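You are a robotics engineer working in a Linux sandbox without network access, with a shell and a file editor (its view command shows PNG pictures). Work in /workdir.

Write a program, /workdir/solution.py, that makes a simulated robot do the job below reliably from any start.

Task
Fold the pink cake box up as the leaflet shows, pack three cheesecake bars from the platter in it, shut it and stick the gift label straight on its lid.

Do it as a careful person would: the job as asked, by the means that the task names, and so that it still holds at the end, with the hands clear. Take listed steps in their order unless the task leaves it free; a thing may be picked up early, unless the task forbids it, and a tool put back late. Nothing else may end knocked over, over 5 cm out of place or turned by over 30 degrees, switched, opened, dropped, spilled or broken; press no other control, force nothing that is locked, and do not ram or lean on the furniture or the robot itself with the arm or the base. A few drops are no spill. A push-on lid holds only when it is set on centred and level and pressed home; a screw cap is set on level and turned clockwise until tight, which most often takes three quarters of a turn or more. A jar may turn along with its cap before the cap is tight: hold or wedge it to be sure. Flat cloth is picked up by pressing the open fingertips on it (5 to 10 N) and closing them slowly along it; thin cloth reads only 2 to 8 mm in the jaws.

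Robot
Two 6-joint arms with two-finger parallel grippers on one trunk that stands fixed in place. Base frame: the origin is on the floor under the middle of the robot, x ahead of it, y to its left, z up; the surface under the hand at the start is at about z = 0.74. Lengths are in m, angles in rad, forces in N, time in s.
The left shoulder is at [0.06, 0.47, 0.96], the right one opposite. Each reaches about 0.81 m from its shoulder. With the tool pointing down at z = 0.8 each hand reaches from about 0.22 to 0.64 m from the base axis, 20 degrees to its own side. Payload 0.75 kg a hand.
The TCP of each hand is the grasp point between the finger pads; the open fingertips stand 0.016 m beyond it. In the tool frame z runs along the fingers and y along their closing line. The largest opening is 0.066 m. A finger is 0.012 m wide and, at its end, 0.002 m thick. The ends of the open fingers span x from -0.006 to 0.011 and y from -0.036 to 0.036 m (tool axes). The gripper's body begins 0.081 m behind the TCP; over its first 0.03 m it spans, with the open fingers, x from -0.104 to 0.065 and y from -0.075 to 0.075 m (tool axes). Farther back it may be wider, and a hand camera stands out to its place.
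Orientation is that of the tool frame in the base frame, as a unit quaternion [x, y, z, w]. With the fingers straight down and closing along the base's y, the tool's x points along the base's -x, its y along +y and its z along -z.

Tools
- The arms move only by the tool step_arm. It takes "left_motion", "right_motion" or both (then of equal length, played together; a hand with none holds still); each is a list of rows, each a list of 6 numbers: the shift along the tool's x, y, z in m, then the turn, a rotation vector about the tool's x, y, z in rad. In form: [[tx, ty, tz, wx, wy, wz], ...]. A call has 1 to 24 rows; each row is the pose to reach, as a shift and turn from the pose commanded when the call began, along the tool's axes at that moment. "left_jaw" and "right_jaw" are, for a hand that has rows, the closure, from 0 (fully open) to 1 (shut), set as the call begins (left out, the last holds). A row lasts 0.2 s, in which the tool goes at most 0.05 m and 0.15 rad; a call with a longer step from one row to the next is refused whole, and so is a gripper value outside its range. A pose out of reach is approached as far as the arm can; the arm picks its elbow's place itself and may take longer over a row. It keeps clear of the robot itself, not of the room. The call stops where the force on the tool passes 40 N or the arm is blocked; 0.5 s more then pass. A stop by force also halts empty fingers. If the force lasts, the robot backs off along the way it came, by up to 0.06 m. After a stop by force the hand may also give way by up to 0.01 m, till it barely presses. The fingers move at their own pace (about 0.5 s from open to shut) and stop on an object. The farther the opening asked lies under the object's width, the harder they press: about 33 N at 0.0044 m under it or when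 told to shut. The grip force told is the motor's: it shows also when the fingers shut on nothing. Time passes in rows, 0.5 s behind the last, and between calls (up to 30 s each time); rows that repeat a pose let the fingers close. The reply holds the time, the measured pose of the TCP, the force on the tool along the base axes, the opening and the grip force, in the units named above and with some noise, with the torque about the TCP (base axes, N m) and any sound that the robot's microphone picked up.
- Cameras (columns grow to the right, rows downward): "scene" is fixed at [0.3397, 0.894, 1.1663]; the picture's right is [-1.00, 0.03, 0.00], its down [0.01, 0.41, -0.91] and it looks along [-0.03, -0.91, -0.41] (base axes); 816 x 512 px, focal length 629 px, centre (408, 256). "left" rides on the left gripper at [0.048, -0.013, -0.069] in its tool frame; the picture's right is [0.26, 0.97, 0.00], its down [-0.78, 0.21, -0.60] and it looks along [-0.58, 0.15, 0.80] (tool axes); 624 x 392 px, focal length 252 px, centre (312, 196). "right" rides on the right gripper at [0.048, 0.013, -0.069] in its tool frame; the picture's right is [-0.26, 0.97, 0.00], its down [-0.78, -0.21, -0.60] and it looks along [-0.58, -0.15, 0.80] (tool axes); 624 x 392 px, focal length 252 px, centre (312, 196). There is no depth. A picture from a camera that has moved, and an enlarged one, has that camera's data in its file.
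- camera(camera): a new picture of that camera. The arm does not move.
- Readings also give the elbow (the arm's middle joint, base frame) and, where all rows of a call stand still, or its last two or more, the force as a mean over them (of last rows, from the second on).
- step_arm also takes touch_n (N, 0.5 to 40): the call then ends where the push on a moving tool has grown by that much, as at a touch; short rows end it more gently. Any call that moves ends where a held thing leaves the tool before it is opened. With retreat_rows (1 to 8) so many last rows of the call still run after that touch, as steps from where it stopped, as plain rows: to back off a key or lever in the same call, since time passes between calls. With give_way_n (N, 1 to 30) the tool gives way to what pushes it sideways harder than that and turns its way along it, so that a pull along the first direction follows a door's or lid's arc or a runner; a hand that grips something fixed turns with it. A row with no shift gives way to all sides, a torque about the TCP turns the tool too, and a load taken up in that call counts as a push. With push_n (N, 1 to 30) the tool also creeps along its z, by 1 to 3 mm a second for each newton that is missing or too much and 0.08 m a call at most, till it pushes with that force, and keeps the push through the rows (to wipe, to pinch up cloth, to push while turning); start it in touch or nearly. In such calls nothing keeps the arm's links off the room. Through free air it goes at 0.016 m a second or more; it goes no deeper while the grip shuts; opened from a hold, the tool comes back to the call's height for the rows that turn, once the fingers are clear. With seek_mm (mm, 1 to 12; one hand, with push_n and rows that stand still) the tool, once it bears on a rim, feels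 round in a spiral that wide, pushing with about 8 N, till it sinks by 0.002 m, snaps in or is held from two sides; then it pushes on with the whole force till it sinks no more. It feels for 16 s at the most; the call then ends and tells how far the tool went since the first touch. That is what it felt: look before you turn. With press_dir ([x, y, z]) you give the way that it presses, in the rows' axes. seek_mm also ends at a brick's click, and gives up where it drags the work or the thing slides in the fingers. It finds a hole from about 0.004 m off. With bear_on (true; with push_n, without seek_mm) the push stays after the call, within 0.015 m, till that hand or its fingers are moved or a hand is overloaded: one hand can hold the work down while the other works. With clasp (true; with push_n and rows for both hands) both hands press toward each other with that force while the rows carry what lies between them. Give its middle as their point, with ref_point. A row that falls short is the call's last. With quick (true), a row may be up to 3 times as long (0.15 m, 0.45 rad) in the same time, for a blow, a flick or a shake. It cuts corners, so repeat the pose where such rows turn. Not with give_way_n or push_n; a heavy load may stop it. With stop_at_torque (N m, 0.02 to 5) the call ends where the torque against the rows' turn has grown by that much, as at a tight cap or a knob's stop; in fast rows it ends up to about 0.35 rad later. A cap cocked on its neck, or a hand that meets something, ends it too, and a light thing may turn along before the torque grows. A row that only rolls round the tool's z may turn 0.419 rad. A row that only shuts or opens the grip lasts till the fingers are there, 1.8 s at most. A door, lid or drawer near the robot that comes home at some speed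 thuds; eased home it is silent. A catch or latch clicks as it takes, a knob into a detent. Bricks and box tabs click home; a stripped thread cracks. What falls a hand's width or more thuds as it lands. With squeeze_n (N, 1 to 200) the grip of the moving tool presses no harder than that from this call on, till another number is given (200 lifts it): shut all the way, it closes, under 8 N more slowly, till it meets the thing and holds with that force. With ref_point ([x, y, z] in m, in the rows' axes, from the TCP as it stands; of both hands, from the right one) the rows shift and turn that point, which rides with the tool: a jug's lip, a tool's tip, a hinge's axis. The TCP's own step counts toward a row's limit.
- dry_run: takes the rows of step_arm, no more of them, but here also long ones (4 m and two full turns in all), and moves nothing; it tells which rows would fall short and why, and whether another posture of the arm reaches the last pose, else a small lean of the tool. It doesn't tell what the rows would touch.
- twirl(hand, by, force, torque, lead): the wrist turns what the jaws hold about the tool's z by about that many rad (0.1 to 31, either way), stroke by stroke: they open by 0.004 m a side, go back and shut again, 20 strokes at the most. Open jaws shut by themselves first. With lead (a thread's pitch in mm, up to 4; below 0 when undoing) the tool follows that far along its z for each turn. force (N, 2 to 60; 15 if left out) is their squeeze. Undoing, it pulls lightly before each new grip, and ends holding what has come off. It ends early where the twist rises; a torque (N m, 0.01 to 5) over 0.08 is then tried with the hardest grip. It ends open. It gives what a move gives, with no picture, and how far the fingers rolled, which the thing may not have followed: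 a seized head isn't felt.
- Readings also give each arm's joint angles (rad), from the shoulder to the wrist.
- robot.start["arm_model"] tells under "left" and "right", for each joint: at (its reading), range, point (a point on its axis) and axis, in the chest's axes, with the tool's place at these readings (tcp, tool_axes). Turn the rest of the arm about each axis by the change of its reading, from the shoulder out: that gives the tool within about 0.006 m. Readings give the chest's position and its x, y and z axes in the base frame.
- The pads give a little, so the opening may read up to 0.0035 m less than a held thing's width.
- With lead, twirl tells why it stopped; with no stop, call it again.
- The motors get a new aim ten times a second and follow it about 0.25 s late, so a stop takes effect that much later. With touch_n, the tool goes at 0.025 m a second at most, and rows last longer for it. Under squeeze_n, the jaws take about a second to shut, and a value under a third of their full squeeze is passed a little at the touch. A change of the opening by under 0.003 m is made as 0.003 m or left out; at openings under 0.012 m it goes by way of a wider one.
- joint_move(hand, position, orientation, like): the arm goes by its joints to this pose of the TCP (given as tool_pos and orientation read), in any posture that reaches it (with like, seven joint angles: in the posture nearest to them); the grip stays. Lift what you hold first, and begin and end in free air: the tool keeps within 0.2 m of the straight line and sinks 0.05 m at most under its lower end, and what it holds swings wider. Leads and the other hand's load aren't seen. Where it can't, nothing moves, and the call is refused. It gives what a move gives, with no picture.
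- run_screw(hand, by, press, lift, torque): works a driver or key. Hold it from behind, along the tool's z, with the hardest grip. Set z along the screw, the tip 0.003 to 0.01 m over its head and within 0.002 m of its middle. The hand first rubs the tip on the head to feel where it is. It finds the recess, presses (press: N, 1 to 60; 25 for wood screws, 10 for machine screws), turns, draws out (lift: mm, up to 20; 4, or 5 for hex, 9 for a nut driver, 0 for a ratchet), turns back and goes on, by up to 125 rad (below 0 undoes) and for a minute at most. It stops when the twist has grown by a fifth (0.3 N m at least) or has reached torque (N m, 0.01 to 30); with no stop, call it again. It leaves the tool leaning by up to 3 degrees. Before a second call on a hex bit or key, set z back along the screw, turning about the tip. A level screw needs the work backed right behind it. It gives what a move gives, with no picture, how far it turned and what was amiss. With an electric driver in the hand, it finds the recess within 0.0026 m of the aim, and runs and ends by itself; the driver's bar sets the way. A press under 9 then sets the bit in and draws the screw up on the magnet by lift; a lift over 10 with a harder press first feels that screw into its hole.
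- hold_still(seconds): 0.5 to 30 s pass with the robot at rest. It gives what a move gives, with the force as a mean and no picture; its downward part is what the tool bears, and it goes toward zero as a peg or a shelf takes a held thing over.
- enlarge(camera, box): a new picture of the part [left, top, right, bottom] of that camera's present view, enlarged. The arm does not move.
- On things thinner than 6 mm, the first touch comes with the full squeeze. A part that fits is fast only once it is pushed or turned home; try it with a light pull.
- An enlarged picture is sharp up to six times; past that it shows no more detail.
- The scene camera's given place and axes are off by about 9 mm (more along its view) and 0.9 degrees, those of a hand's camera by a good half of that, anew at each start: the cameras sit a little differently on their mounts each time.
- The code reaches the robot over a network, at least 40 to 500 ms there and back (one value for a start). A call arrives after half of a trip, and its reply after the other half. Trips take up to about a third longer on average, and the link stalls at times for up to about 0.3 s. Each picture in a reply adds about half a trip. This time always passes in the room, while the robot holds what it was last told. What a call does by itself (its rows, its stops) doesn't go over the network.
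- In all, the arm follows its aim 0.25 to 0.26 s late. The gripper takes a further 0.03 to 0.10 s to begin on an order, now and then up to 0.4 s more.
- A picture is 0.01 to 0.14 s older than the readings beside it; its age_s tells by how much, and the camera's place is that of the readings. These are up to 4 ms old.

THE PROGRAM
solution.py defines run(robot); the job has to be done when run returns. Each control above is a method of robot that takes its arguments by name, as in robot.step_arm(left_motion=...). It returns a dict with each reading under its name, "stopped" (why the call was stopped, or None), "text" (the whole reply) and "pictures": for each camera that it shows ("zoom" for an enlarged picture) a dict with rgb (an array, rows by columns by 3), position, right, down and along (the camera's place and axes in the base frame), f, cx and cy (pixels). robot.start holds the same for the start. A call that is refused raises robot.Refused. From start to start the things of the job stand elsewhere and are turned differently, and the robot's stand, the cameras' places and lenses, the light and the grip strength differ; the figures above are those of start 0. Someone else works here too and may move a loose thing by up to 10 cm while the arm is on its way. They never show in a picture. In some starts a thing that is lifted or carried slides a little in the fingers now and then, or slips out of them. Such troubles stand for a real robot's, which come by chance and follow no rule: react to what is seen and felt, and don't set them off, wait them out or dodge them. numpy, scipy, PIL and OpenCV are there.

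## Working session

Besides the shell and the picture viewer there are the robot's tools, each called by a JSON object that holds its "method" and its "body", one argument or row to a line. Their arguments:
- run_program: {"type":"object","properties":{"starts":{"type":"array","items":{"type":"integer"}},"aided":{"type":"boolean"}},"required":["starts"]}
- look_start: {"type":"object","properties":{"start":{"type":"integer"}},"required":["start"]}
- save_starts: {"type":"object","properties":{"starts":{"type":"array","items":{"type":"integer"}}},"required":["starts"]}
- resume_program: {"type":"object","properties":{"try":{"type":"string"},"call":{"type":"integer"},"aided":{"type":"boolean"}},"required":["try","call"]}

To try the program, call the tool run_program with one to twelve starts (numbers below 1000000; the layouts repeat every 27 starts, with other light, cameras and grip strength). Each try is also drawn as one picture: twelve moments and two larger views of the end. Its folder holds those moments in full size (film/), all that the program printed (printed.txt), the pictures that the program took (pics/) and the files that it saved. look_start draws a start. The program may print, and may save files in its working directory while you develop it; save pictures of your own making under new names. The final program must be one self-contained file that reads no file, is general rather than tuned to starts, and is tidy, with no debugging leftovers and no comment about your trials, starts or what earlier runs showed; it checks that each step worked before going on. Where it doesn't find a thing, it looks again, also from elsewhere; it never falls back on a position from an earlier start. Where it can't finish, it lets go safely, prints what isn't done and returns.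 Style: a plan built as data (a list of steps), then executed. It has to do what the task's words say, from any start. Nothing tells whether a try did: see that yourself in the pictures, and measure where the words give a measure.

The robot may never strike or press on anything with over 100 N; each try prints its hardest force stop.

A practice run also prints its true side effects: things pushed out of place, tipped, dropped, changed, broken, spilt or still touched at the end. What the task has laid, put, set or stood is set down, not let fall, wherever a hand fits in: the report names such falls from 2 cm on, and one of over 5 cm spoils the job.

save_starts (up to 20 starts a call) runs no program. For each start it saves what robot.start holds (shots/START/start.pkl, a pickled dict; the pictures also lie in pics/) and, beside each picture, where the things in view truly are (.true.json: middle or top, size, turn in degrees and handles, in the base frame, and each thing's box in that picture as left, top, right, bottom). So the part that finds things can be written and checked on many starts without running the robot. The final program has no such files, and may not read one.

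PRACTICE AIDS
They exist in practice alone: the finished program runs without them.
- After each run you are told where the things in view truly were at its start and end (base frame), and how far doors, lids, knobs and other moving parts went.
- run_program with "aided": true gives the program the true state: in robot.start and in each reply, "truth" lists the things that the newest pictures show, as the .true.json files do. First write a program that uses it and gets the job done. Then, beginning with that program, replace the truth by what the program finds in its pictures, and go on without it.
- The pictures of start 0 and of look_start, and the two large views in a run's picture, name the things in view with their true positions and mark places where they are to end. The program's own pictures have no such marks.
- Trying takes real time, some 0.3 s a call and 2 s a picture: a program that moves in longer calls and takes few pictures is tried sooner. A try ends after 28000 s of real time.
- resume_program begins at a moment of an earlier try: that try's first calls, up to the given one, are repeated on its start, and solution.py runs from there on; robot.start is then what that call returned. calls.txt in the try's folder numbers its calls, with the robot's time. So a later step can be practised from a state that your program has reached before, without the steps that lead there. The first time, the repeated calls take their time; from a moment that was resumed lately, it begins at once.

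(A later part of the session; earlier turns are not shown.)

```bash
cd /workdir && grep -A140 'next 23:' runs/102_start20/log.txt | grep -v 'park\|camera' | cut -c1-210 | head -110
```

```text
== call 1101 t=1756 next 23:shut the lid | 
  1102 step hover:1072<hold:1079 L[-238.9  -58.5  239.9] F[ 1  2 -1] w0.0
  1103 step hover:1072<hold:1079 L[-88.1 -32.5 115.7] F[-2 -1 -1] w0.0
  1104 hold has_moved:1059<glance:1066
  1105 came has_moved:1059<glance:1066 left
  1106 came has_moved:1059<glance:1066 scene
  1107 step hover:1074<hold:1079 L[-87.4 -32.7  84.3] F[0 0 1] w0.0
  1108 step hover:1074<hold:1079 L[-86.9 -31.8  79.8] F[0 1 1] w0.0
  1109 step hold:1080<shut:1545 L[-87.9 -32.9  67.7] F[-2 -2  4] w0.0
  1110 step hold:1081<shut:1545 L[-87.3 -32.9  67.5] F[-1 -1 19] w0.0
  1111 step shut:1546<carry_out:1686 R[ 41.   58.8 226.4] F[ 3 -2 -2] w51.8
  1112 step shut:1547<carry_out:1686 R[ 40.2  60.5 207.6] F[-1  0  0] w51.8
  1113 step shut:1547<carry_out:1686 R[ 39.   59.5 206.1] F[ 3 -2 -1] w51.8
  1114 step shut:1547<carry_out:1686 R[ 36.   60.  209.4] F[2 0 0] w51.8
  1115 step shut:1549<carry_out:1686 R[ 33.1  52.3 162.5] F[ 1 -2  6] w52.1
  1116 step shut:1551<carry_out:1686 R[ 31.6  30.1 153.2] F[-2  2  4] w41.9
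  1117 step shut:1551<carry_out:1686 R[ 31.6  18.2 147. ] F[-3  2  0] w34.7
  1118 step shut:1551<carry_out:1686 R[ 31.9  15.6 142. ] F[1 1 4] w28.1 stopped in row 3 (right hand): the held thing left the tool; the commanded pose is now the measured one
  1119 join shut:1551<carry_out:1686
  1120 join shut:1551<carry_out:1686
  1121 step shut:1551<carry_out:1686 L[-89.4 -34.6  66.2] F[-6 -4 22] w0.0
  1122 step shut:1551<carry_out:1686 R[ 33.8  14.6 138.4] F[0 3 5] w28.4
  1123 step shut:1553<carry_out:1686 R[ 33.4  12.4 135.6] F[1 4 8] w28.7
  1124 step shut:1553<carry_out:1686 R[ 32.7  10.3 130.3] F[ 1  5 11] w29.0
  1125 step shut:1553<carry_out:1686 R[ 32.3  10.8 126.9] F[ 0  7 12] w29.7
PRINT shut the lid: the lid is caught
  1126 join withdraw:986<carry_out:1690
  1127 step withdraw:990<carry_out:1690 R[ 33.   10.5 127. ] F[ 0  1 -2] w66.0
  1128 step withdraw:991<carry_out:1690 R[ 44.4  -8.1 195.7] F[-3  2  0] w66.0
  1129 step withdraw:992<carry_out:1690 R[ 44.8  -8.6 195.6] F[-2  1 -1] w66.0
  1130 join withdraw:986<carry_out:1690
  1131 step withdraw:990<carry_out:1690 L[-91.5 -36.3  65.3] F[0 0 1] w0.0
  1132 step withdraw:991<carry_out:1690 L[-122.6  -36.2  124.7] F[ 2  1 -2] w0.0
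  1133 step withdraw:992<carry_out:1690 L[-122.8  -35.4  130. ] F[ 0  0 -2] w0.0
  1137 hold look:1046<carry_out:1693
  1138 came look:1046<carry_out:1693 scene
  1139 came look:1046<carry_out:1693 left
  1140 came look:1046<carry_out:1693 right
LOOK 1140 1877/0.92 1836/0.83 cpu 3.3 F=92 B=88 lid=12 T=89 LFE=90 LBE=90 LW=90 LO=87 LT=90 LI=90 RFE=90 RBE=90 RW=90 RO=88 RT=90 RI=90 | [  0.345   0.001 -93.477] || 
  1141 step hover:1072<hold:1079 L[-237.9  -60.1  240.2] F[ 0  1 -1] w0.0
  1142 step hover:1072<hold:1079 L[-92.4 -29.6 113.9] F[-1 -2  1] w0.0
  1143 hold has_moved:1059<glance:1066
  1144 came has_moved:1059<glance:1066 left
  1145 came has_moved:1059<glance:1066 scene
  1146 step hover:1074<hold:1079 L[-90.  -29.   78.6] F[1 0 1] w0.0
  1147 step hover:1074<hold:1079 L[-87.9 -30.7  78.2] F[0 1 1] w0.0
  1148 step hover:1074<hold:1079 L[-87.7 -31.5  77.7] F[ 0 -1  0] w0.0
  1149 step hold:1080<shut:1545 L[-87.1 -31.5  70.4] F[-1  0  1] w0.0
  1150 step hold:1081<shut:1545 L[-87.  -32.3  68.1] F[-1  0 20] w0.0
  1151 step shut:1546<carry_out:1686 R[ 35.1  25.4 213.6] F[ 2 -1  0] w52.1
  1152 step shut:1547<carry_out:1686 R[ 33.8  27.9 193.3] F[ 0 -1  0] w52.1
  1153 step shut:1547<carry_out:1686 R[ 35.   26.3 189.4] F[0 1 2] w52.1
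  1154 step shut:1547<carry_out:1686 R[ 35.7  23.6 188.4] F[1 0 0] w52.1
  1155 step shut:1549<carry_out:1686 R[ 33.9  25.3 154.8] F[-1  0  3] w52.1
  1156 step shut:1551<carry_out:1686 R[ 33.2  18.3 149. ] F[0 1 2] w41.9
  1157 step shut:1551<carry_out:1686 R[ 32.9  13.8 143.6] F[-1  1  4] w34.7
  1158 step shut:1551<carry_out:1686 R[ 32.7  11.4 138.9] F[-2  2  6] w28.7
  1159 step shut:1553<carry_out:1686 R[ 32.7  11.6 135.6] F[ 0  4 10] w29.0
  1160 step shut:1553<carry_out:1686 R[ 32.4  13.1 130.3] F[-1  8 14] w29.7
PRINT shut the lid: the lid is caught
  1161 join withdraw:986<carry_out:1690
  1162 step withdraw:990<carry_out:1690 R[ 32.3  11.7 129.9] F[0 0 0] w66.0
  1163 step withdraw:991<carry_out:1690 R[ 46.9  -1.3 198.2] F[-1  1 -2] w66.0
  1164 step withdraw:992<carry_out:1690 R[ 46.7  -1.4 198.7] F[-1  1 -2] w66.0
  1165 join withdraw:986<carry_out:1690
  1166 step withdraw:990<carry_out:1690 L[-88.9 -33.3  67.6] F[-1  0  0] w0.0
  1167 step withdraw:991<carry_out:1690 L[-117.8  -35.2  132.2] F[ 2  2 -1] w0.0
  1168 step withdraw:992<carry_out:1690 L[-118.3  -35.3  132.4] F[1 2 0] w0.0
  1172 hold look:1046<carry_out:1693
  1173 came look:1046<carry_out:1693 scene
  1174 came look:1046<carry_out:1693 left
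  1175 came look:1046<carry_out:1693 right
LOOK 1175 1835/0.92 1902/0.91 cpu 2.7 F=94 B=90 lid=10 T=87 LFE=90 LBE=90 LW=90 LO=87 LT=90 LI=90 RFE=90 RBE=90 RW=90 RO=88 RT=90 RI=90 | [  0.344   0.    -93.971] || 
  1176 step hover:1072<hold:1079 L[-237.3  -61.9  242.8] F[0 2 0] w0.0
  1177 step hover:1072<hold:1079 L[-82.5 -28.3 117.7] F[-2 -1  0] w0.0
  1178 hold has_moved:1059<glance:1066
  1179 came has_moved:1059<glance:1066 left
  1180 came has_moved:1059<glance:1066 scene
  1181 step hover:1074<hold:1079 L[-82.9 -30.4  84.1] F[-1  0  1] w0.0
  1182 step hover:1074<hold:1079 L[-85.9 -30.8  80.1] F[1 0 1] w0.0
  1183 step hold:1080<shut:1545 L[-86.2 -32.9  70.6] F[1 1 1] w0.0
  1184 step hold:1081<shut:1545 L[-87.4 -33.3  68.4] F[ 3  2 16] w0.0
  1185 step shut:1546<carry_out:1686 R[ 31.7  24.5 217.2] F[ 2 -1 -2] w52.1
  1186 step shut:1547<carry_out:1686 R[ 31.5  26.3 196.8] F[1 0 0] w52.1
  1187 step shut:1547<carry_out:1686 R[ 32.6  25.4 193. ] F[-1  1  0] w52.1
  1188 step shut:1547<carry_out:1686 R[ 33.7  25.5 191. ] F[-1  0  1] w52.1
  1189 step shut:1549<carry_out:1686 R[ 36.5  32.5 153.3] F[-1 -2  4] w52.1
  1190 step shut:1551<carry_out:1686 R[ 35.1  27.3 150.2] F[-1  0  2] w42.2
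  1191 step shut:1551<carry_out:1686 R[ 35.5  17.2 142.5] F[-3  1  3] w33.3
  1192 step shut:1551<carry_out:1686 R[ 35.9  11.1 135.9] F[-3  1  2] w29.0
  1193 step shut:1553<carry_out:1686 R[ 36.1   5.3 128.2] F[-3  3  5] w29.0
  1194 step shut:1553<carry_out:1686 R[ 35.5   7.2 121.7] F[ 1  3 11] w29.0
  1195 step shut:1553<carry_out:1686 R[ 35.6   5.9 118. ] F[-2  7 11] w29.7
PRINT shut the lid: the lid is caught
  1196 join withdraw:986<carry_out:1690
  1197 step withdraw:990<carry_out:1690 R[ 37.    6.  117.5] F[-2  1  0] w66.0
  1198 step withdraw:991<carry_out:1690 R[ 53.8 -10.2 182.9] F[-2  1 -1] w66.0
  1199 step withdraw:992<carry_out:1690 R[ 54.  -10.4 182.8] F[-2  1 -1] w66.0
  1200 join withdraw:986<carry_out:1690
  1201 step withdraw:990<carry_out:1690 L[-90.5 -34.4  67. ] F[ 0 -1  2] w0.0
  1202 step withdraw:991<carry_out:1690 L[-122.   -36.2  127.5] F[ 2  1 -1] w0.0
  1203 step withdraw:992<carry_out:1690 L[-123.1  -37.   130.3] F[ 1  0 -1] w0.0
  1207 hold look:1046<carry_out:1693
  1208 came look:1046<carry_out:1693 scene
  1209 came look:1046<carry_out:1693 left
  1210 came look:1046<carry_out:1693 right
LOOK 1210 1912/0.96 1980/0.96 cpu 2.6 F=92 B=90 lid=14 T=86 LFE=90 LBE=90 LW=90 LO=87 LT=90 LI=90 RFE=90 RBE=90 RW=90 RO=88 RT=90 RI=90 | [  0.342   0.001 -94.719] || 
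  1211 step hover:1072<hold:1079 L[-235.5  -65.1  239.8] F[0 1 0] w0.0
  1212 step hover:1072<hold:1079 L[-90.2 -30.  113.1] F[-1 -1  0] w0.0
  1213 hold has_moved:1059<glance:1066
```

```bash
cd /workdir && grep -A140 'next 23:' runs/102_start20/log.txt | grep -v 'park\|camera' | cut -c1-210 | tail -32; grep LOOK runs/102_start20/log.txt | tail -16 | cut -c1-220; ls runs/102_start20/pics | tail -40 | tr '\n' ' '; ls runs/102_start20
```

```text
  1202 step withdraw:991<carry_out:1690 L[-122.   -36.2  127.5] F[ 2  1 -1] w0.0
  1203 step withdraw:992<carry_out:1690 L[-123.1  -37.   130.3] F[ 1  0 -1] w0.0
  1207 hold look:1046<carry_out:1693
  1208 came look:1046<carry_out:1693 scene
  1209 came look:1046<carry_out:1693 left
  1210 came look:1046<carry_out:1693 right
LOOK 1210 1912/0.96 1980/0.96 cpu 2.6 F=92 B=90 lid=14 T=86 LFE=90 LBE=90 LW=90 LO=87 LT=90 LI=90 RFE=90 RBE=90 RW=90 RO=88 RT=90 RI=90 | [  0.342   0.001 -94.719] || 
  1211 step hover:1072<hold:1079 L[-235.5  -65.1  239.8] F[0 1 0] w0.0
  1212 step hover:1072<hold:1079 L[-90.2 -30.  113.1] F[-1 -1  0] w0.0
  1213 hold has_moved:1059<glance:1066
  1214 came has_moved:1059<glance:1066 left
  1215 came has_moved:1059<glance:1066 scene
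  1216 step hover:1074<hold:1079 L[-89.9 -29.9  79.1] F[0 0 1] w0.0
  1217 step hover:1074<hold:1079 L[-88.  -33.   78.2] F[ 0 -1  2] w0.0
  1218 step hover:1074<hold:1079 L[-87.9 -33.7  77.9] F[ 0 -1  1] w0.0
  1219 step hold:1080<shut:1545 L[-87.2 -32.9  71.2] F[0 0 1] w0.0
  1220 step hold:1081<shut:1545 L[-88.9 -32.   66.8] F[-1  0 15] w0.0
  1221 step shut:1546<carry_out:1686 R[ 38.3  22.1 213.8] F[ 2  0 -1] w52.1
  1222 step shut:1547<carry_out:1686 R[ 37.3  24.2 193.2] F[0 0 1] w52.1
  1223 step shut:1547<carry_out:1686 R[ 37.6  23.  188.7] F[0 0 0] w52.1
  1224 step shut:1547<carry_out:1686 R[ 37.2  20.4 186.6] F[ 2 -1  0] w52.1
  1225 step shut:1549<carry_out:1686 R[ 33.7  23.6 153.3] F[ 1 -2  4] w52.1
  1226 step shut:1551<carry_out:1686 R[ 31.9  17.1 148.6] F[ 0 -1  2] w41.9
  1227 step shut:1551<carry_out:1686 R[ 31.6  13.8 144.1] F[ 1 -1  3] w35.0
  1228 step shut:1551<carry_out:1686 R[ 31.3   7.3 134.8] F[2 0 5] w28.7
  1229 step shut:1553<carry_out:1686 R[ 31.1   4.4 128.4] F[-2  1  7] w29.0
  1230 step shut:1553<carry_out:1686 R[ 31.   -4.3 117.3] F[0 1 4] w29.4
  1231 step shut:1553<carry_out:1686 R[ 30.8 -17.4 101.8] F[2 0 5] w29.0
  1232 step shut:1553<carry_out:1686 R[ 30.7 -23.7  87.5] F[-2  2  4] w29.4
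  1233 step shut:1553<carry_out:1686 R[ 30.6 -26.3  76.1] F[-3  1  2] w29.4
  1234 step shut:1558<carry_out:1686 R[ 33.2 -31.6  74.6] F[ 0 -1  1] w39.3
  1235 step shut:1558<carry_out:1686 R[ 34.9 -36.2  73.4] F[-1  2  1] w52.5
LOOK 685 2875/0.92 2757/0.87 cpu 4.3 F=90 B=88 LFE=90 LBE=90 LO=85 LT=89 LI=90 RFE=96 RBE=84 RO=42 RT=52 RI=21 | [  0.347   0.    -92.66 ] || 
LOOK 764 2500/0.96 2510/0.95 cpu 2.6 F=94 B=89 LFE=90 LBE=90 LO=86 LT=89 LI=90 RFE=90 RBE=90 RO=90 RT=90 RI=90 | [  0.346   0.001 -92.482] || 
LOOK 797 2216/0.91 cpu 0.6 F=94 B=89 LFE=90 LBE=90 LO=86 LT=89 LI=90 RFE=90 RBE=90 RO=88 RT=90 RI=90 | [  0.346   0.001 -92.424] || 
LOOK 832 2069/0.93 cpu 0.6 F=93 B=89 LFE=90 LBE=90 LO=86 LT=89 LI=90 RFE=90 RBE=90 RO=88 RT=90 RI=90 | [  0.346   0.001 -92.532] || 
LOOK 877 1882/0.90 cpu 0.6 F=93 B=89 LFE=90 LBE=90 LO=85 LT=89 LI=90 RFE=90 RBE=90 RO=88 RT=90 RI=90 | [  0.346   0.001 -92.406] || 
LOOK 921 1757/0.87 1764/0.87 cpu 2.5 F=94 B=90 T=60 LFE=90 LBE=90 LO=86 LT=89 LI=90 RFE=90 RBE=90 RO=88 RT=90 RI=90 | [  0.347   0.003 -91.54 ] || 
LOOK 962 1972/0.89 1981/0.89 cpu 3.1 F=93 B=90 T=60 LFE=90 LBE=90 LW=63 LO=86 LT=89 LI=90 RFE=89 RBE=90 RO=88 RT=90 RI=90 | [  0.347   0.002 -91.906] || 
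LOOK 1005 2108/0.85 2100/0.84 cpu 2.9 F=92 B=90 T=60 LFE=90 LBE=90 LW=63 LO=86 LT=89 LI=90 RFE=90 RBE=90 RW=61 RO=88 RT=90 RI=90 | [  0.348   0.003 -91.448] || 
LOOK 1050 2072/0.84 2072/0.84 cpu 2.8 F=93 B=91 T=60 LFE=90 LBE=90 LW=90 LO=86 LT=89 LI=90 RFE=90 RBE=90 RW=61 RO=88 RT=90 RI=90 | [  0.348   0.002 -91.271] || 
LOOK 1100 1907/0.86 1940/0.86 cpu 3.1 F=92 B=91 T=55 LFE=90 LBE=90 LW=88 LO=86 LT=89 LI=90 RFE=90 RBE=90 RW=96 RO=88 RT=90 RI=90 | [  0.349   0.002 -91.695] || 
LOOK 1140 1877/0.92 1836/0.83 cpu 3.3 F=92 B=88 lid=12 T=89 LFE=90 LBE=90 LW=90 LO=87 LT=90 LI=90 RFE=90 RBE=90 RW=90 RO=88 RT=90 RI=90 | [  0.345   0.001 -93.477] || 
LOOK 1175 1835/0.92 1902/0.91 cpu 2.7 F=94 B=90 lid=10 T=87 LFE=90 LBE=90 LW=90 LO=87 LT=90 LI=90 RFE=90 RBE=90 RW=90 RO=88 RT=90 RI=90 | [  0.344   0.    -93.971] || 
LOOK 1210 1912/0.96 1980/0.96 cpu 2.6 F=92 B=90 lid=14 T=86 LFE=90 LBE=90 LW=90 LO=87 LT=90 LI=90 RFE=90 RBE=90 RW=90 RO=88 RT=90 RI=90 | [  0.342   0.001 -94.719] || 
LOOK 1249 1636/0.97 1639/0.97 cpu 2.7 F=91 B=90 lid=87 T=89 LFE=90 LBE=90 LW=90 LO=86 LT=89 LI=90 RFE=90 RBE=90 RW=90 RO=87 RT=90 RI=90 | [  0.341   0.001 -94.926] || 
LOOK 1281 1761/0.99 cpu 1.2 F=89 B=90 lid=83 T=88 LFE=90 LBE=90 LW=90 LO=87 LT=89 LI=90 RFE=90 RBE=90 RW=90 RO=88 RT=90 RI=90 | [  0.413   0.016 -88.271] || 
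LOOK 1356 1212/0.96 cpu 0.7 F=88 B=90 lid=85 T=89 LFE=90 LBE=90 LW=90 LO=87 LT=89 LI=90 RFE=90 RBE=90 RW=90 RO=88 RT=90 RI=90 | [  0.413   0.016 -88.252] || 
865_scene.json 865_scene.png 876_scene.json 876_scene.png 877_left.json 877_left.png 878_right.json 878_right.png 882_left.json 882_left.png 883_scene.json 883_scene.png 893_left.json 893_left.png 899_left.json 899_left.png 909_left.json 909_left.png 910_scene.json 910_scene.png 921_scene.json 921_scene.png 922_left.json 922_left.png 923_right.json 923_right.png 928_left.json 928_left.png 929_scene.json 929_scene.png 965_scene.json 965_scene.png 966_left.json 966_left.png 967_right.json 967_right.png 972_right.json 972_right.png 973_scene.json 973_scene.png calls.txt
film
film.png
log.txt
look0043.pkl
look0080.pkl
look0114.pkl
look0140.pkl
look0163.pkl
look0186.pkl
look0213.pkl
look0236.pkl
look0260.pkl
look0316.pkl
look0359.pkl
look0389.pkl
look0430.pkl
look0456.pkl
look0488.pkl
look0520.pkl
look0562.pkl
look0645.pkl
look0685.pkl
look0764.pkl
look0797.pkl
look0832.pkl
look0877.pkl
look0921.pkl
look0962.pkl
look1005.pkl
look1050.pkl
look1100.pkl
look1140.pkl
look1175.pkl
look1210.pkl
look1249.pkl
look1281.pkl
look1356.pkl
pics
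printed.txt
solution.py
```

```bash
cd /workdir && ls runs/102_start20/pics | grep '^11[0-4].*png' | tr '\n' ' '; cat mont.py; P=runs/102_start20/pics; python3 mont.py 3 620 $P/1098_scene.png $P/1099_left.png $P/1100_right.png $P/1138_scene.png $P/1139_left.png $P/1140_right.png; ls runs/102_start20/film
```

```text
1101_left.png 1102_scene.png 1144_scene.png 1145_left.png 1146_right.png import sys,glob
from PIL import Image,ImageDraw
# usage: mont.py cols width files...
cols=int(sys.argv[1]); w=int(sys.argv[2]); fs=sys.argv[3:]
ims=[Image.open(f).convert('RGB') for f in fs]
h=max(int(im.height*w/im.width) for im in ims)
rows=(len(ims)+cols-1)//cols
W=Image.new('RGB',(w*cols,h*rows))
for i,(f,im) in enumerate(zip(fs,ims)):
    im=im.resize((w,int(im.height*w/im.width)),Image.LANCZOS); ImageDraw.Draw(im).text((3,3),f.split('/')[-1],fill=(255,255,0))
    W.paste(im,(w*(i%cols),h*(i//cols)))
W.save('/tmp/m.png')
00_0s.png
01_199s.png
02_482s.png
03_806s.png
04_1054s.png
05_1281s.png
06_1487s.png
07_1624s.png
08_1767s.png
09_1875s.png
10_1986s.png
11_2136s.pngTraceback (most recent call last):
  File "/workdir/mont.py", line 5, in <module>
    ims=[Image.open(f).convert('RGB') for f in fs]
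         ~~~~~~~~~~^^^
    fp = builtins.open(filename, "rb")
FileNotFoundError: [Errno 2] No such file or directory: 'runs/102_start20/pics/1098_scene.png'
```

```bash
cd /workdir && ls runs/102_start20/pics | grep 'png' | sort -n | tail -42 | tr '\n' ' '; P=runs/102_start20/pics; python3 mont.py 3 620 $(ls $P/*.png | awk -F/ '{print $4}' | sort -n | awk -F_ '$1>1090 && $1<1150' | sed "s#^#$P/#") runs/102_start20/film/08_1767s.png
```

```text
1094_scene.png 1095_left.png 1096_right.png 1101_left.png 1102_scene.png 1144_scene.png 1145_left.png 1146_right.png 1151_left.png 1152_scene.png 1184_scene.png 1185_left.png 1186_right.png 1190_left.png 1191_scene.png 1219_scene.png 1220_left.png 1221_right.png 1225_left.png 1226_scene.png 1254_scene.png 1255_left.png 1256_right.png 1260_left.png 1261_scene.png 1293_scene.png 1294_left.png 1295_right.png 1300_left.png 1301_scene.png 1325_scene.png 1326_left.png 1327_right.png 1330_right.png 1336_right.png 1351_left.png 1352_scene.png 1360_left.png 1396_left.png 1400_scene.png 1401_left.png 1402_right.png 
```

View /tmp/m.png

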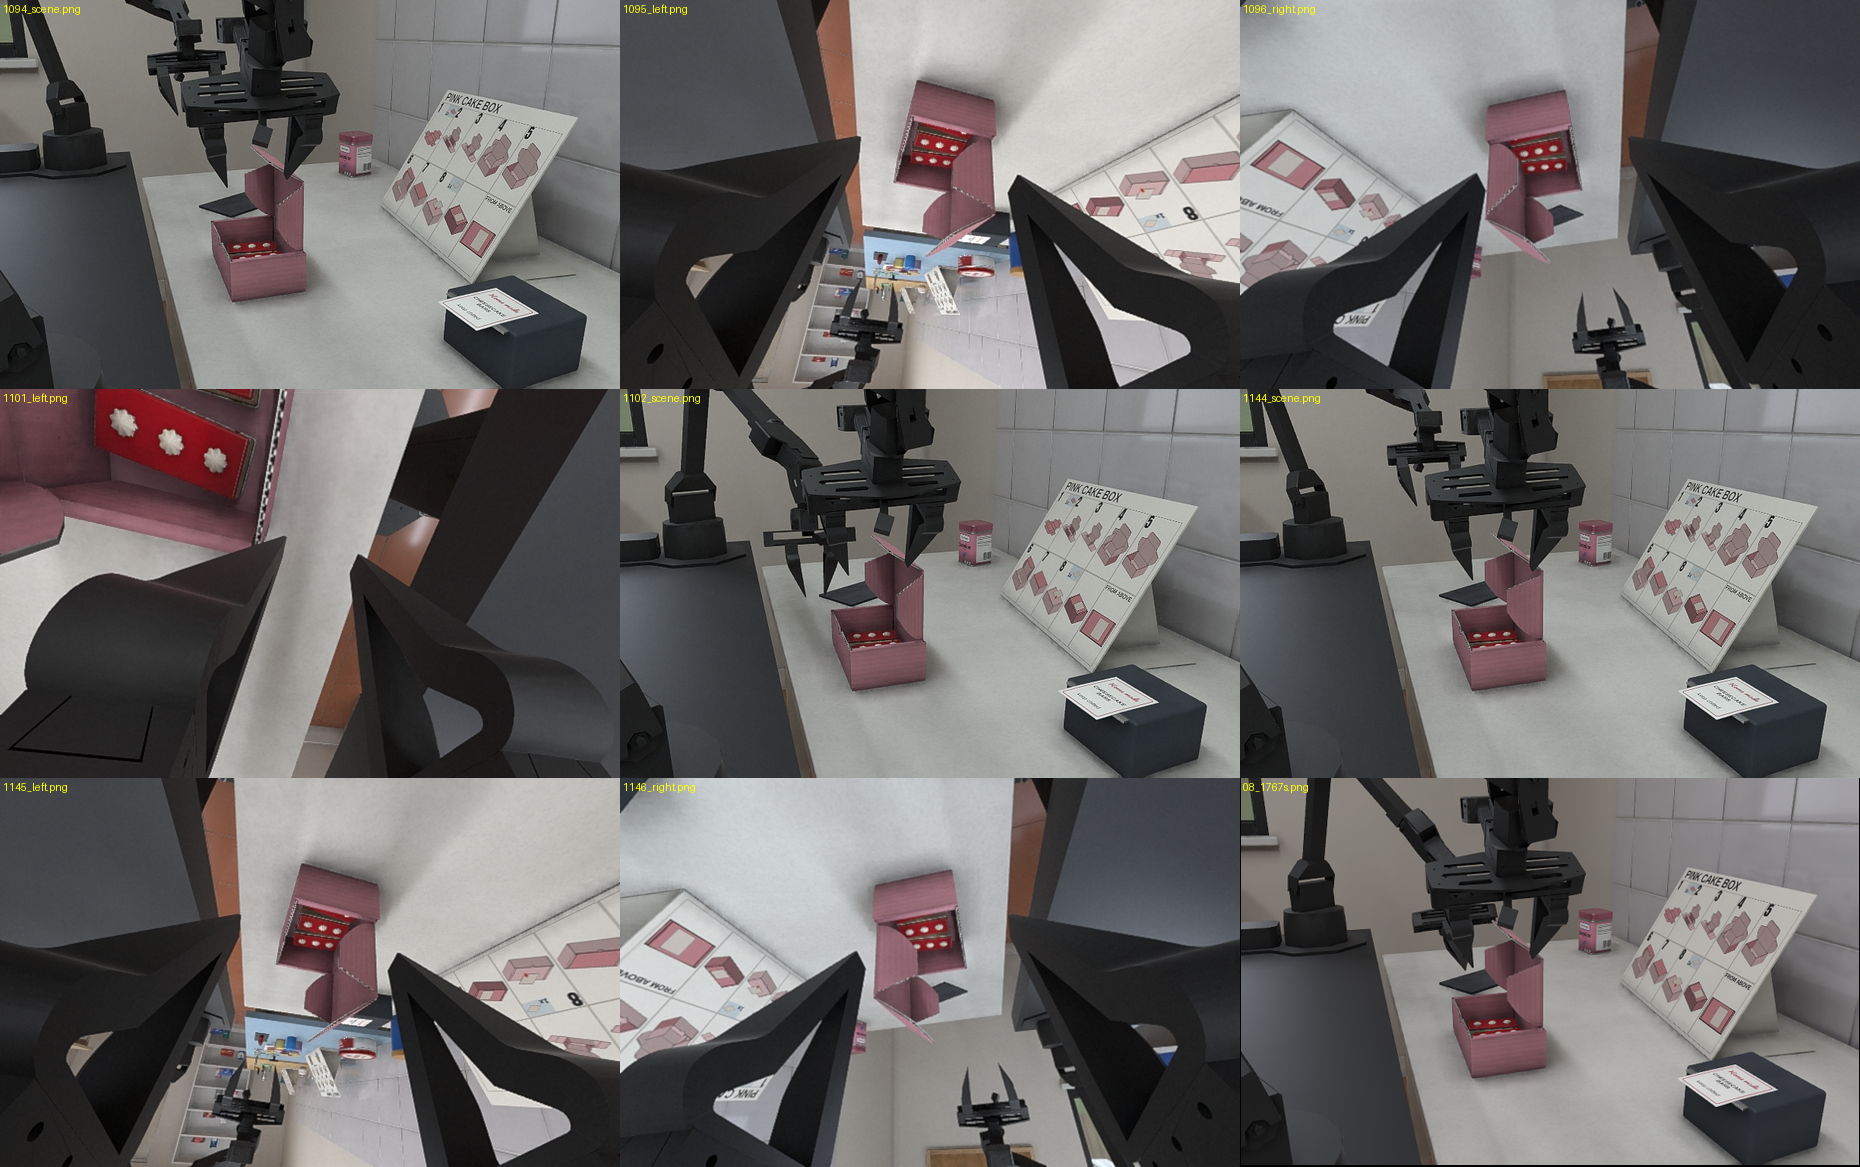

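```bash
cd /workdir && P=runs/102_start17/pics; ls $P | grep 'png' | sort -n | tail -24 | tr '\n' ' '; python3 mont.py 3 620 $(ls $P | grep png | sort -n | tail -22 | grep 'right\|scene' | head -9 | sed "s#^#$P/#"); cat runs/102_start17/printed.txt; sed -n 1,130p src/c_model.py | head -60
```

```text
1228_left.png 1229_right.png 1234_left.png 1235_scene.png 1258_scene.png 1259_left.png 1260_right.png 1263_right.png 1269_right.png 1282_left.png 1283_scene.png 1291_left.png 1304_scene.png 1305_left.png 1306_right.png 1309_right.png 1313_right.png 1323_left.png 1324_scene.png 1332_left.png 1367_left.png 1371_scene.png 1372_left.png 1373_right.png stick the label on: the label is not over the lid
END step 25 t=2231 real 2874 | 


TABLE = 0.74  # height of the table top
CARD = 2.8    # thickness of the card; the box is measured in mm, x to its right and y toward its lid


def both_sides(points):
    return points + [(-x, y) for x, y in points[::-1]]


def blank():
    """Each panel's parent, a point on its crease, the way that it lies from there, and its outline."""
    panels = {
        'base': (None, (0, 0), (0, 1), both_sides([(93.2, -56.5), (93.2, 56.5)])),
        'front': ('base', (0, -56.5), (0, -1), both_sides([(4, -109), (9, -113), (11, -119.5), (90, -119.5), (90, -56.5)])),
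        'back': ('base', (0, 56.5), (0, 1), both_sides([(90, 56.5), (90, 119.5)])),
        'lid': ('back', (0, 119.5), (0, 1), both_sides([(81.8, 119.5), (81.8, 229.1)])),
        'tuck': ('lid', (0, 229.1), (0, 1), both_sides([(77.5, 229.1), (77.5, 266), (75.5, 275), (69, 283), (59, 285.5)])),
    }
    ear = [(90, 59.5), (138, 59.5), (141.5, 63), (141.5, 103), (116, 116), (90, 118)]
    wing = [(81.8, 123), (92, 124), (104, 130.5), (113, 138), (121, 147), (135.5, 169), (135.5, 204), (81.8, 223.5)]
    for side, s in (('left', -1), ('right', 1)):
        for name, parent, crease, outline in (
                ('front ear', 'front', 90, [(x, -y) for x, y in ear]),
                ('back ear', 'back', 90, ear),
                ('wing', 'lid', 81.8, wing),
                ('outer', 'base', 93.2, [(93.2, -57.5), (156.3, -57.5), (156.3, 57.5), (93.2, 57.5)]),
                ('top', f'{side} outer', 156.3, [(156.3, -54), (163.2, -54), (163.2, 54), (156.3, 54)]),
                ('inner', f'{side} top', 163.2, [(163.2, -54), (224, -51), (224, 51), (163.2, 54)])):
            panels[f'{side} {name}'] = (parent, (s * crease, 0), (s, 0), [(s * x, y) for x, y in outline])
    return panels


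def outline_points(outline, spacing):
    """Points round an outline with their directions; the corners get none."""
    points, ways = [], []
    for a, b in zip(np.array(outline, float), np.roll(outline, -1, axis=0)):
        count = max(1, round(norm(b - a) / spacing))
        points += [a + (b - a) * i / count for i in range(count)]
        ways += [(b - a) / max(norm(b - a), 1e-9) * (i > 0) for i in range(count)]
    return np.c_[points, np.full(len(points), CARD / 2)] * MM, np.c_[ways, np.zeros(len(ways))]


PANELS = blank()
CREASES = list(PANELS)[1:]
OUTLINES = {name: outline_points(panel[3], 6) for name, panel in PANELS.items()}
OWNER = np.repeat(np.arange(len(PANELS)), [len(points) for points, _ in OUTLINES.values()])


def carries(crease, name):
    return name is not None and (name == crease or carries(crease, PANELS[name][0]))


def chart():
    """The number of the panel at each millimetre of the blank, or -1; the middle of the base is at (300, 300)."""
    numbers = np.full((600, 600), -1, np.int32)
    for number, panel in enumerate(PANELS.values()):
        cv2.fillPoly(numbers, [np.round(panel[3]).astype(np.int32) + 300], number)
    return numbers
```

View /tmp/m.png

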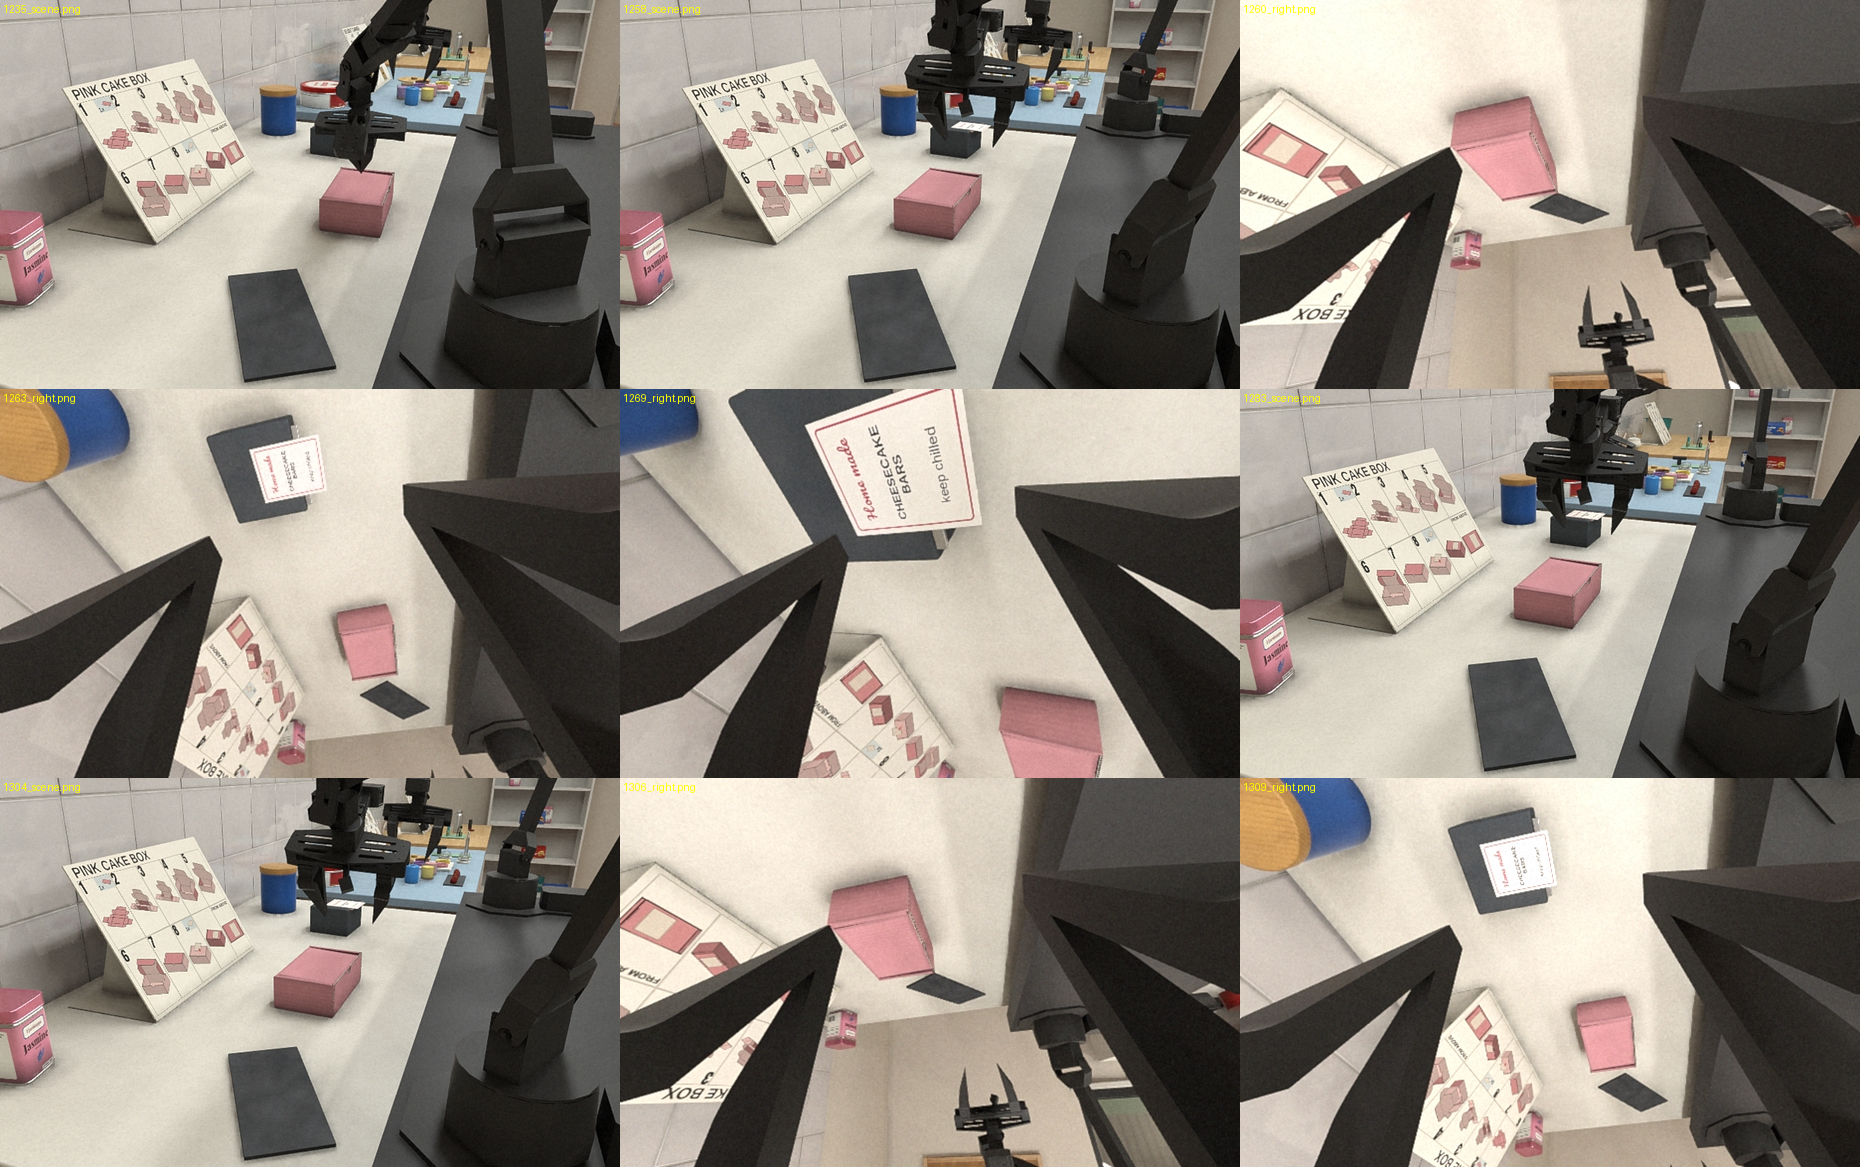

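```bash
cd /workdir && grep -v '^  ' runs/102_start25/log.txt | cut -c1-250 | head -30; grep 'rock' runs/102_start25/log.txt | head -8 | cut -c1-330; for s in 14 15 16 17 18 19 20 21 22 23 24; do echo "$s $(grep LEAFLET runs/102_start$s/log.txt) $(sed -n '/next 1:/,/next 2:/p' runs/102_start$s/log.txt | grep 'STATION' | tail -1)"; done; grep -B6 -A6 'hardest at 44' runs/102_start24/log.txt | head -16 | cut -c1-330
```

```text
LEAFLET 0.671 6
BARS [(array([0.424, 0.437]), 1), (array([0.422, 0.36 ]), -3), (array([0.421, 0.281]), 2)] []
LABEL (array([ 0.523, -0.387]), -59.5) [None, None]
LOOK 52 5899/0.93 cpu 0.7  | [  0.317  -0.057 -68.544] || 
== call 53 t=74 next 1:raise the front wall | 
STATION [  0.317  -0.057 -68.544] -> [   0.32     0.035 -110.5  ]
GRIPS [[-165.0, 15.0], [165.0, 15.0]] 15 of 15
LIFT left 0.6
LIFT right 0.0
LOOK 83 5807/0.95 cpu 0.8  | [   0.323    0.027 -106.793] || 
STATION [   0.323    0.027 -106.793] -> [   0.32     0.035 -110.5  ]
GRIPS [[-150.0, -30.0], [150.0, 30.0]] 4 of 4
LIFT left 1.1
LIFT right 0.1
LOOK 108 5741/0.94 cpu 0.8  | [   0.323    0.034 -108.389] || 
PRINT raise the front wall: a move fell short: out of reach
LOOK 129 5696/0.94 5696/0.94 cpu 2.3  | [   0.323    0.034 -108.386] || 
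PRINT raise the front wall: a move fell short: out of reach
LOOK 150 5714/0.94 5714/0.94 cpu 2.1  | [   0.323    0.034 -108.391] || 
PRINT raise the front wall: a move fell short: out of reach
LOOK 171 5701/0.94 5702/0.94 cpu 2.3  | [   0.323    0.034 -108.388] || 
PRINT raise the front wall: a move fell short: out of reach
LOOK 192 5694/0.94 5694/0.94 cpu 2.3  | [   0.323    0.034 -108.401] || 
PRINT FAILED 1 raise the front wall it did not work in 4 tries
PRINT END step 1 t=265 real 355 | 
  109 step rock:1177<rock_front:1199 L[-57.  -92.   61.5] F[-1 -1  0] w65.9
  113 step rock:1179<rock_front:1199 L[-56.2 -90.7   9.4] F[1 0 2] w65.9
  114 step rock:1179<rock_front:1199 L[-57.7 -92.    6.8] F[0 1 1] w65.9
  115 step rock:1179<rock_front:1199 L[-58.5 -92.8   6.9] F[0 0 1] w65.9
  116 step rock:1180<rock_front:1199 L[-58.8 -93.    6. ] F[-3 -4  9] w65.9
  117 step rock:1181<rock_front:1199 L[-58.4 -92.8   5.7] F[-3 -6 16] w65.9 left hand out of reach, approached as far as the arm can: row 1 (row 1: the arm would meet the robot's body; short by 0.006 m and 0.017 rad)
  118 join rock:1181<rock_front:1199
  130 step rock:1177<rock_front:1199 L[-58.5 -87.   65.3] F[-1 -1  0] w65.9
14 LEAFLET 0.685 6 STATION [  0.345   0.098 -67.639] -> [  0.368   0.045 -97.   ]
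15 LEAFLET 0.649 2 STATION [   0.318   -0.031 -108.265] -> [   0.359    0.035 -124.   ]
16 LEAFLET 0.637 -4 STATION [   0.334    0.019 -123.962] -> [   0.337    0.074 -119.5  ]
17 LEAFLET 0.641 1 STATION [  0.302  -0.087 -82.589] -> [   0.355    0.035 -124.   ]
18 LEAFLET 0.751 -5 STATION [  0.395   0.041 -70.923] -> [  0.368   0.051 -97.   ]
19 LEAFLET 0.625 -4 STATION [   0.259   -0.028 -100.02 ] -> [   0.333    0.041 -124.   ]
20 LEAFLET 0.679 -7 STATION [  0.381   0.037 -84.104] -> [  0.372   0.038 -92.5  ]
21 LEAFLET 0.689 -1 STATION [  0.34    0.062 -93.025] -> [  0.368   0.038 -92.5  ]
22 LEAFLET 0.623 3 STATION [  0.259   0.083 -88.498] -> [   0.337    0.051 -124.   ]
23 LEAFLET 0.653 0 STATION [  0.329  -0.076 -90.534] -> [   0.35     0.048 -119.5  ]
24 LEAFLET 0.697 -3 STATION [   0.389    0.079 -155.46 ] -> [  0.368   0.051 -97.   ]
  176 came has_moved:1059<glance:1066 scene
  177 step rock:1179<rock_front:1199 L[-53.6 -78.3  16.1] F[ 1 -1  2] w65.9
  178 step rock:1179<rock_front:1199 L[-56.7 -81.4  10.4] F[1 0 0] w65.9
  179 step rock:1179<rock_front:1199 L[-58.5 -83.1   9.2] F[0 0 2] w65.9
  180 step rock:1180<rock_front:1199 L[-58.6 -83.6   5.2] F[-2 -1  9] w65.9
  181 step rock:1181<rock_front:1199 L[-58.4 -83.9   4.9] F[-1 -1 33] w65.9
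  182 step rock:1182<rock_front:1199 L[-58.7 -92.2   4.6] F[-1 -1  4] w49.0 stops so far: 1, the hardest at 44 N stopped in row 1 (left hand): the force on the tool passed its limit at 44 N (the readings are from after the stop); the commanded pose is now the measured one
  183 join rock:1182<rock_front:1199 stops so far: 1, the hardest at 44 N
  184 join rock:1182<rock_front:1199 stops so far: 1, the hardest at 44 N
  185 step rock:1182<rock_front:1199 R[317.3 -12.4 232.6] F[ 1 -1  0] w65.9 stops so far: 1, the hardest at 44 N
PRINT raise the front wall more: a move fell short: stopped in row 1 (left hand): the force on the tool passed its limit at 44 N (the readings are from after the stop); the commanded pose is now the measured one
  186 join withdraw:986<carry_out:1690 stops so far: 1, the hardest at 44 N
  187 step withdraw:990<carry_out:1690 L[-61.6 -96.    4.3] F[1 2 2] w65.5 stops so far: 1, the hardest at 44 N
  188 step withdraw:991<carry_out:1690 L[-62.4 -96.3  72.9] F[ 0  0 -2] w65.5 stops so far: 1, the hardest at 44 N
  189 step withdraw:992<carry_out:1690 L[-63.2 -96.3 130.4] F[ 0  0 -1] w65.5 stops so far: 1, the hardest at 44 N
  190 join withdraw:986<carry_out:1690 stops so far: 1, the hardest at 44 N
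```

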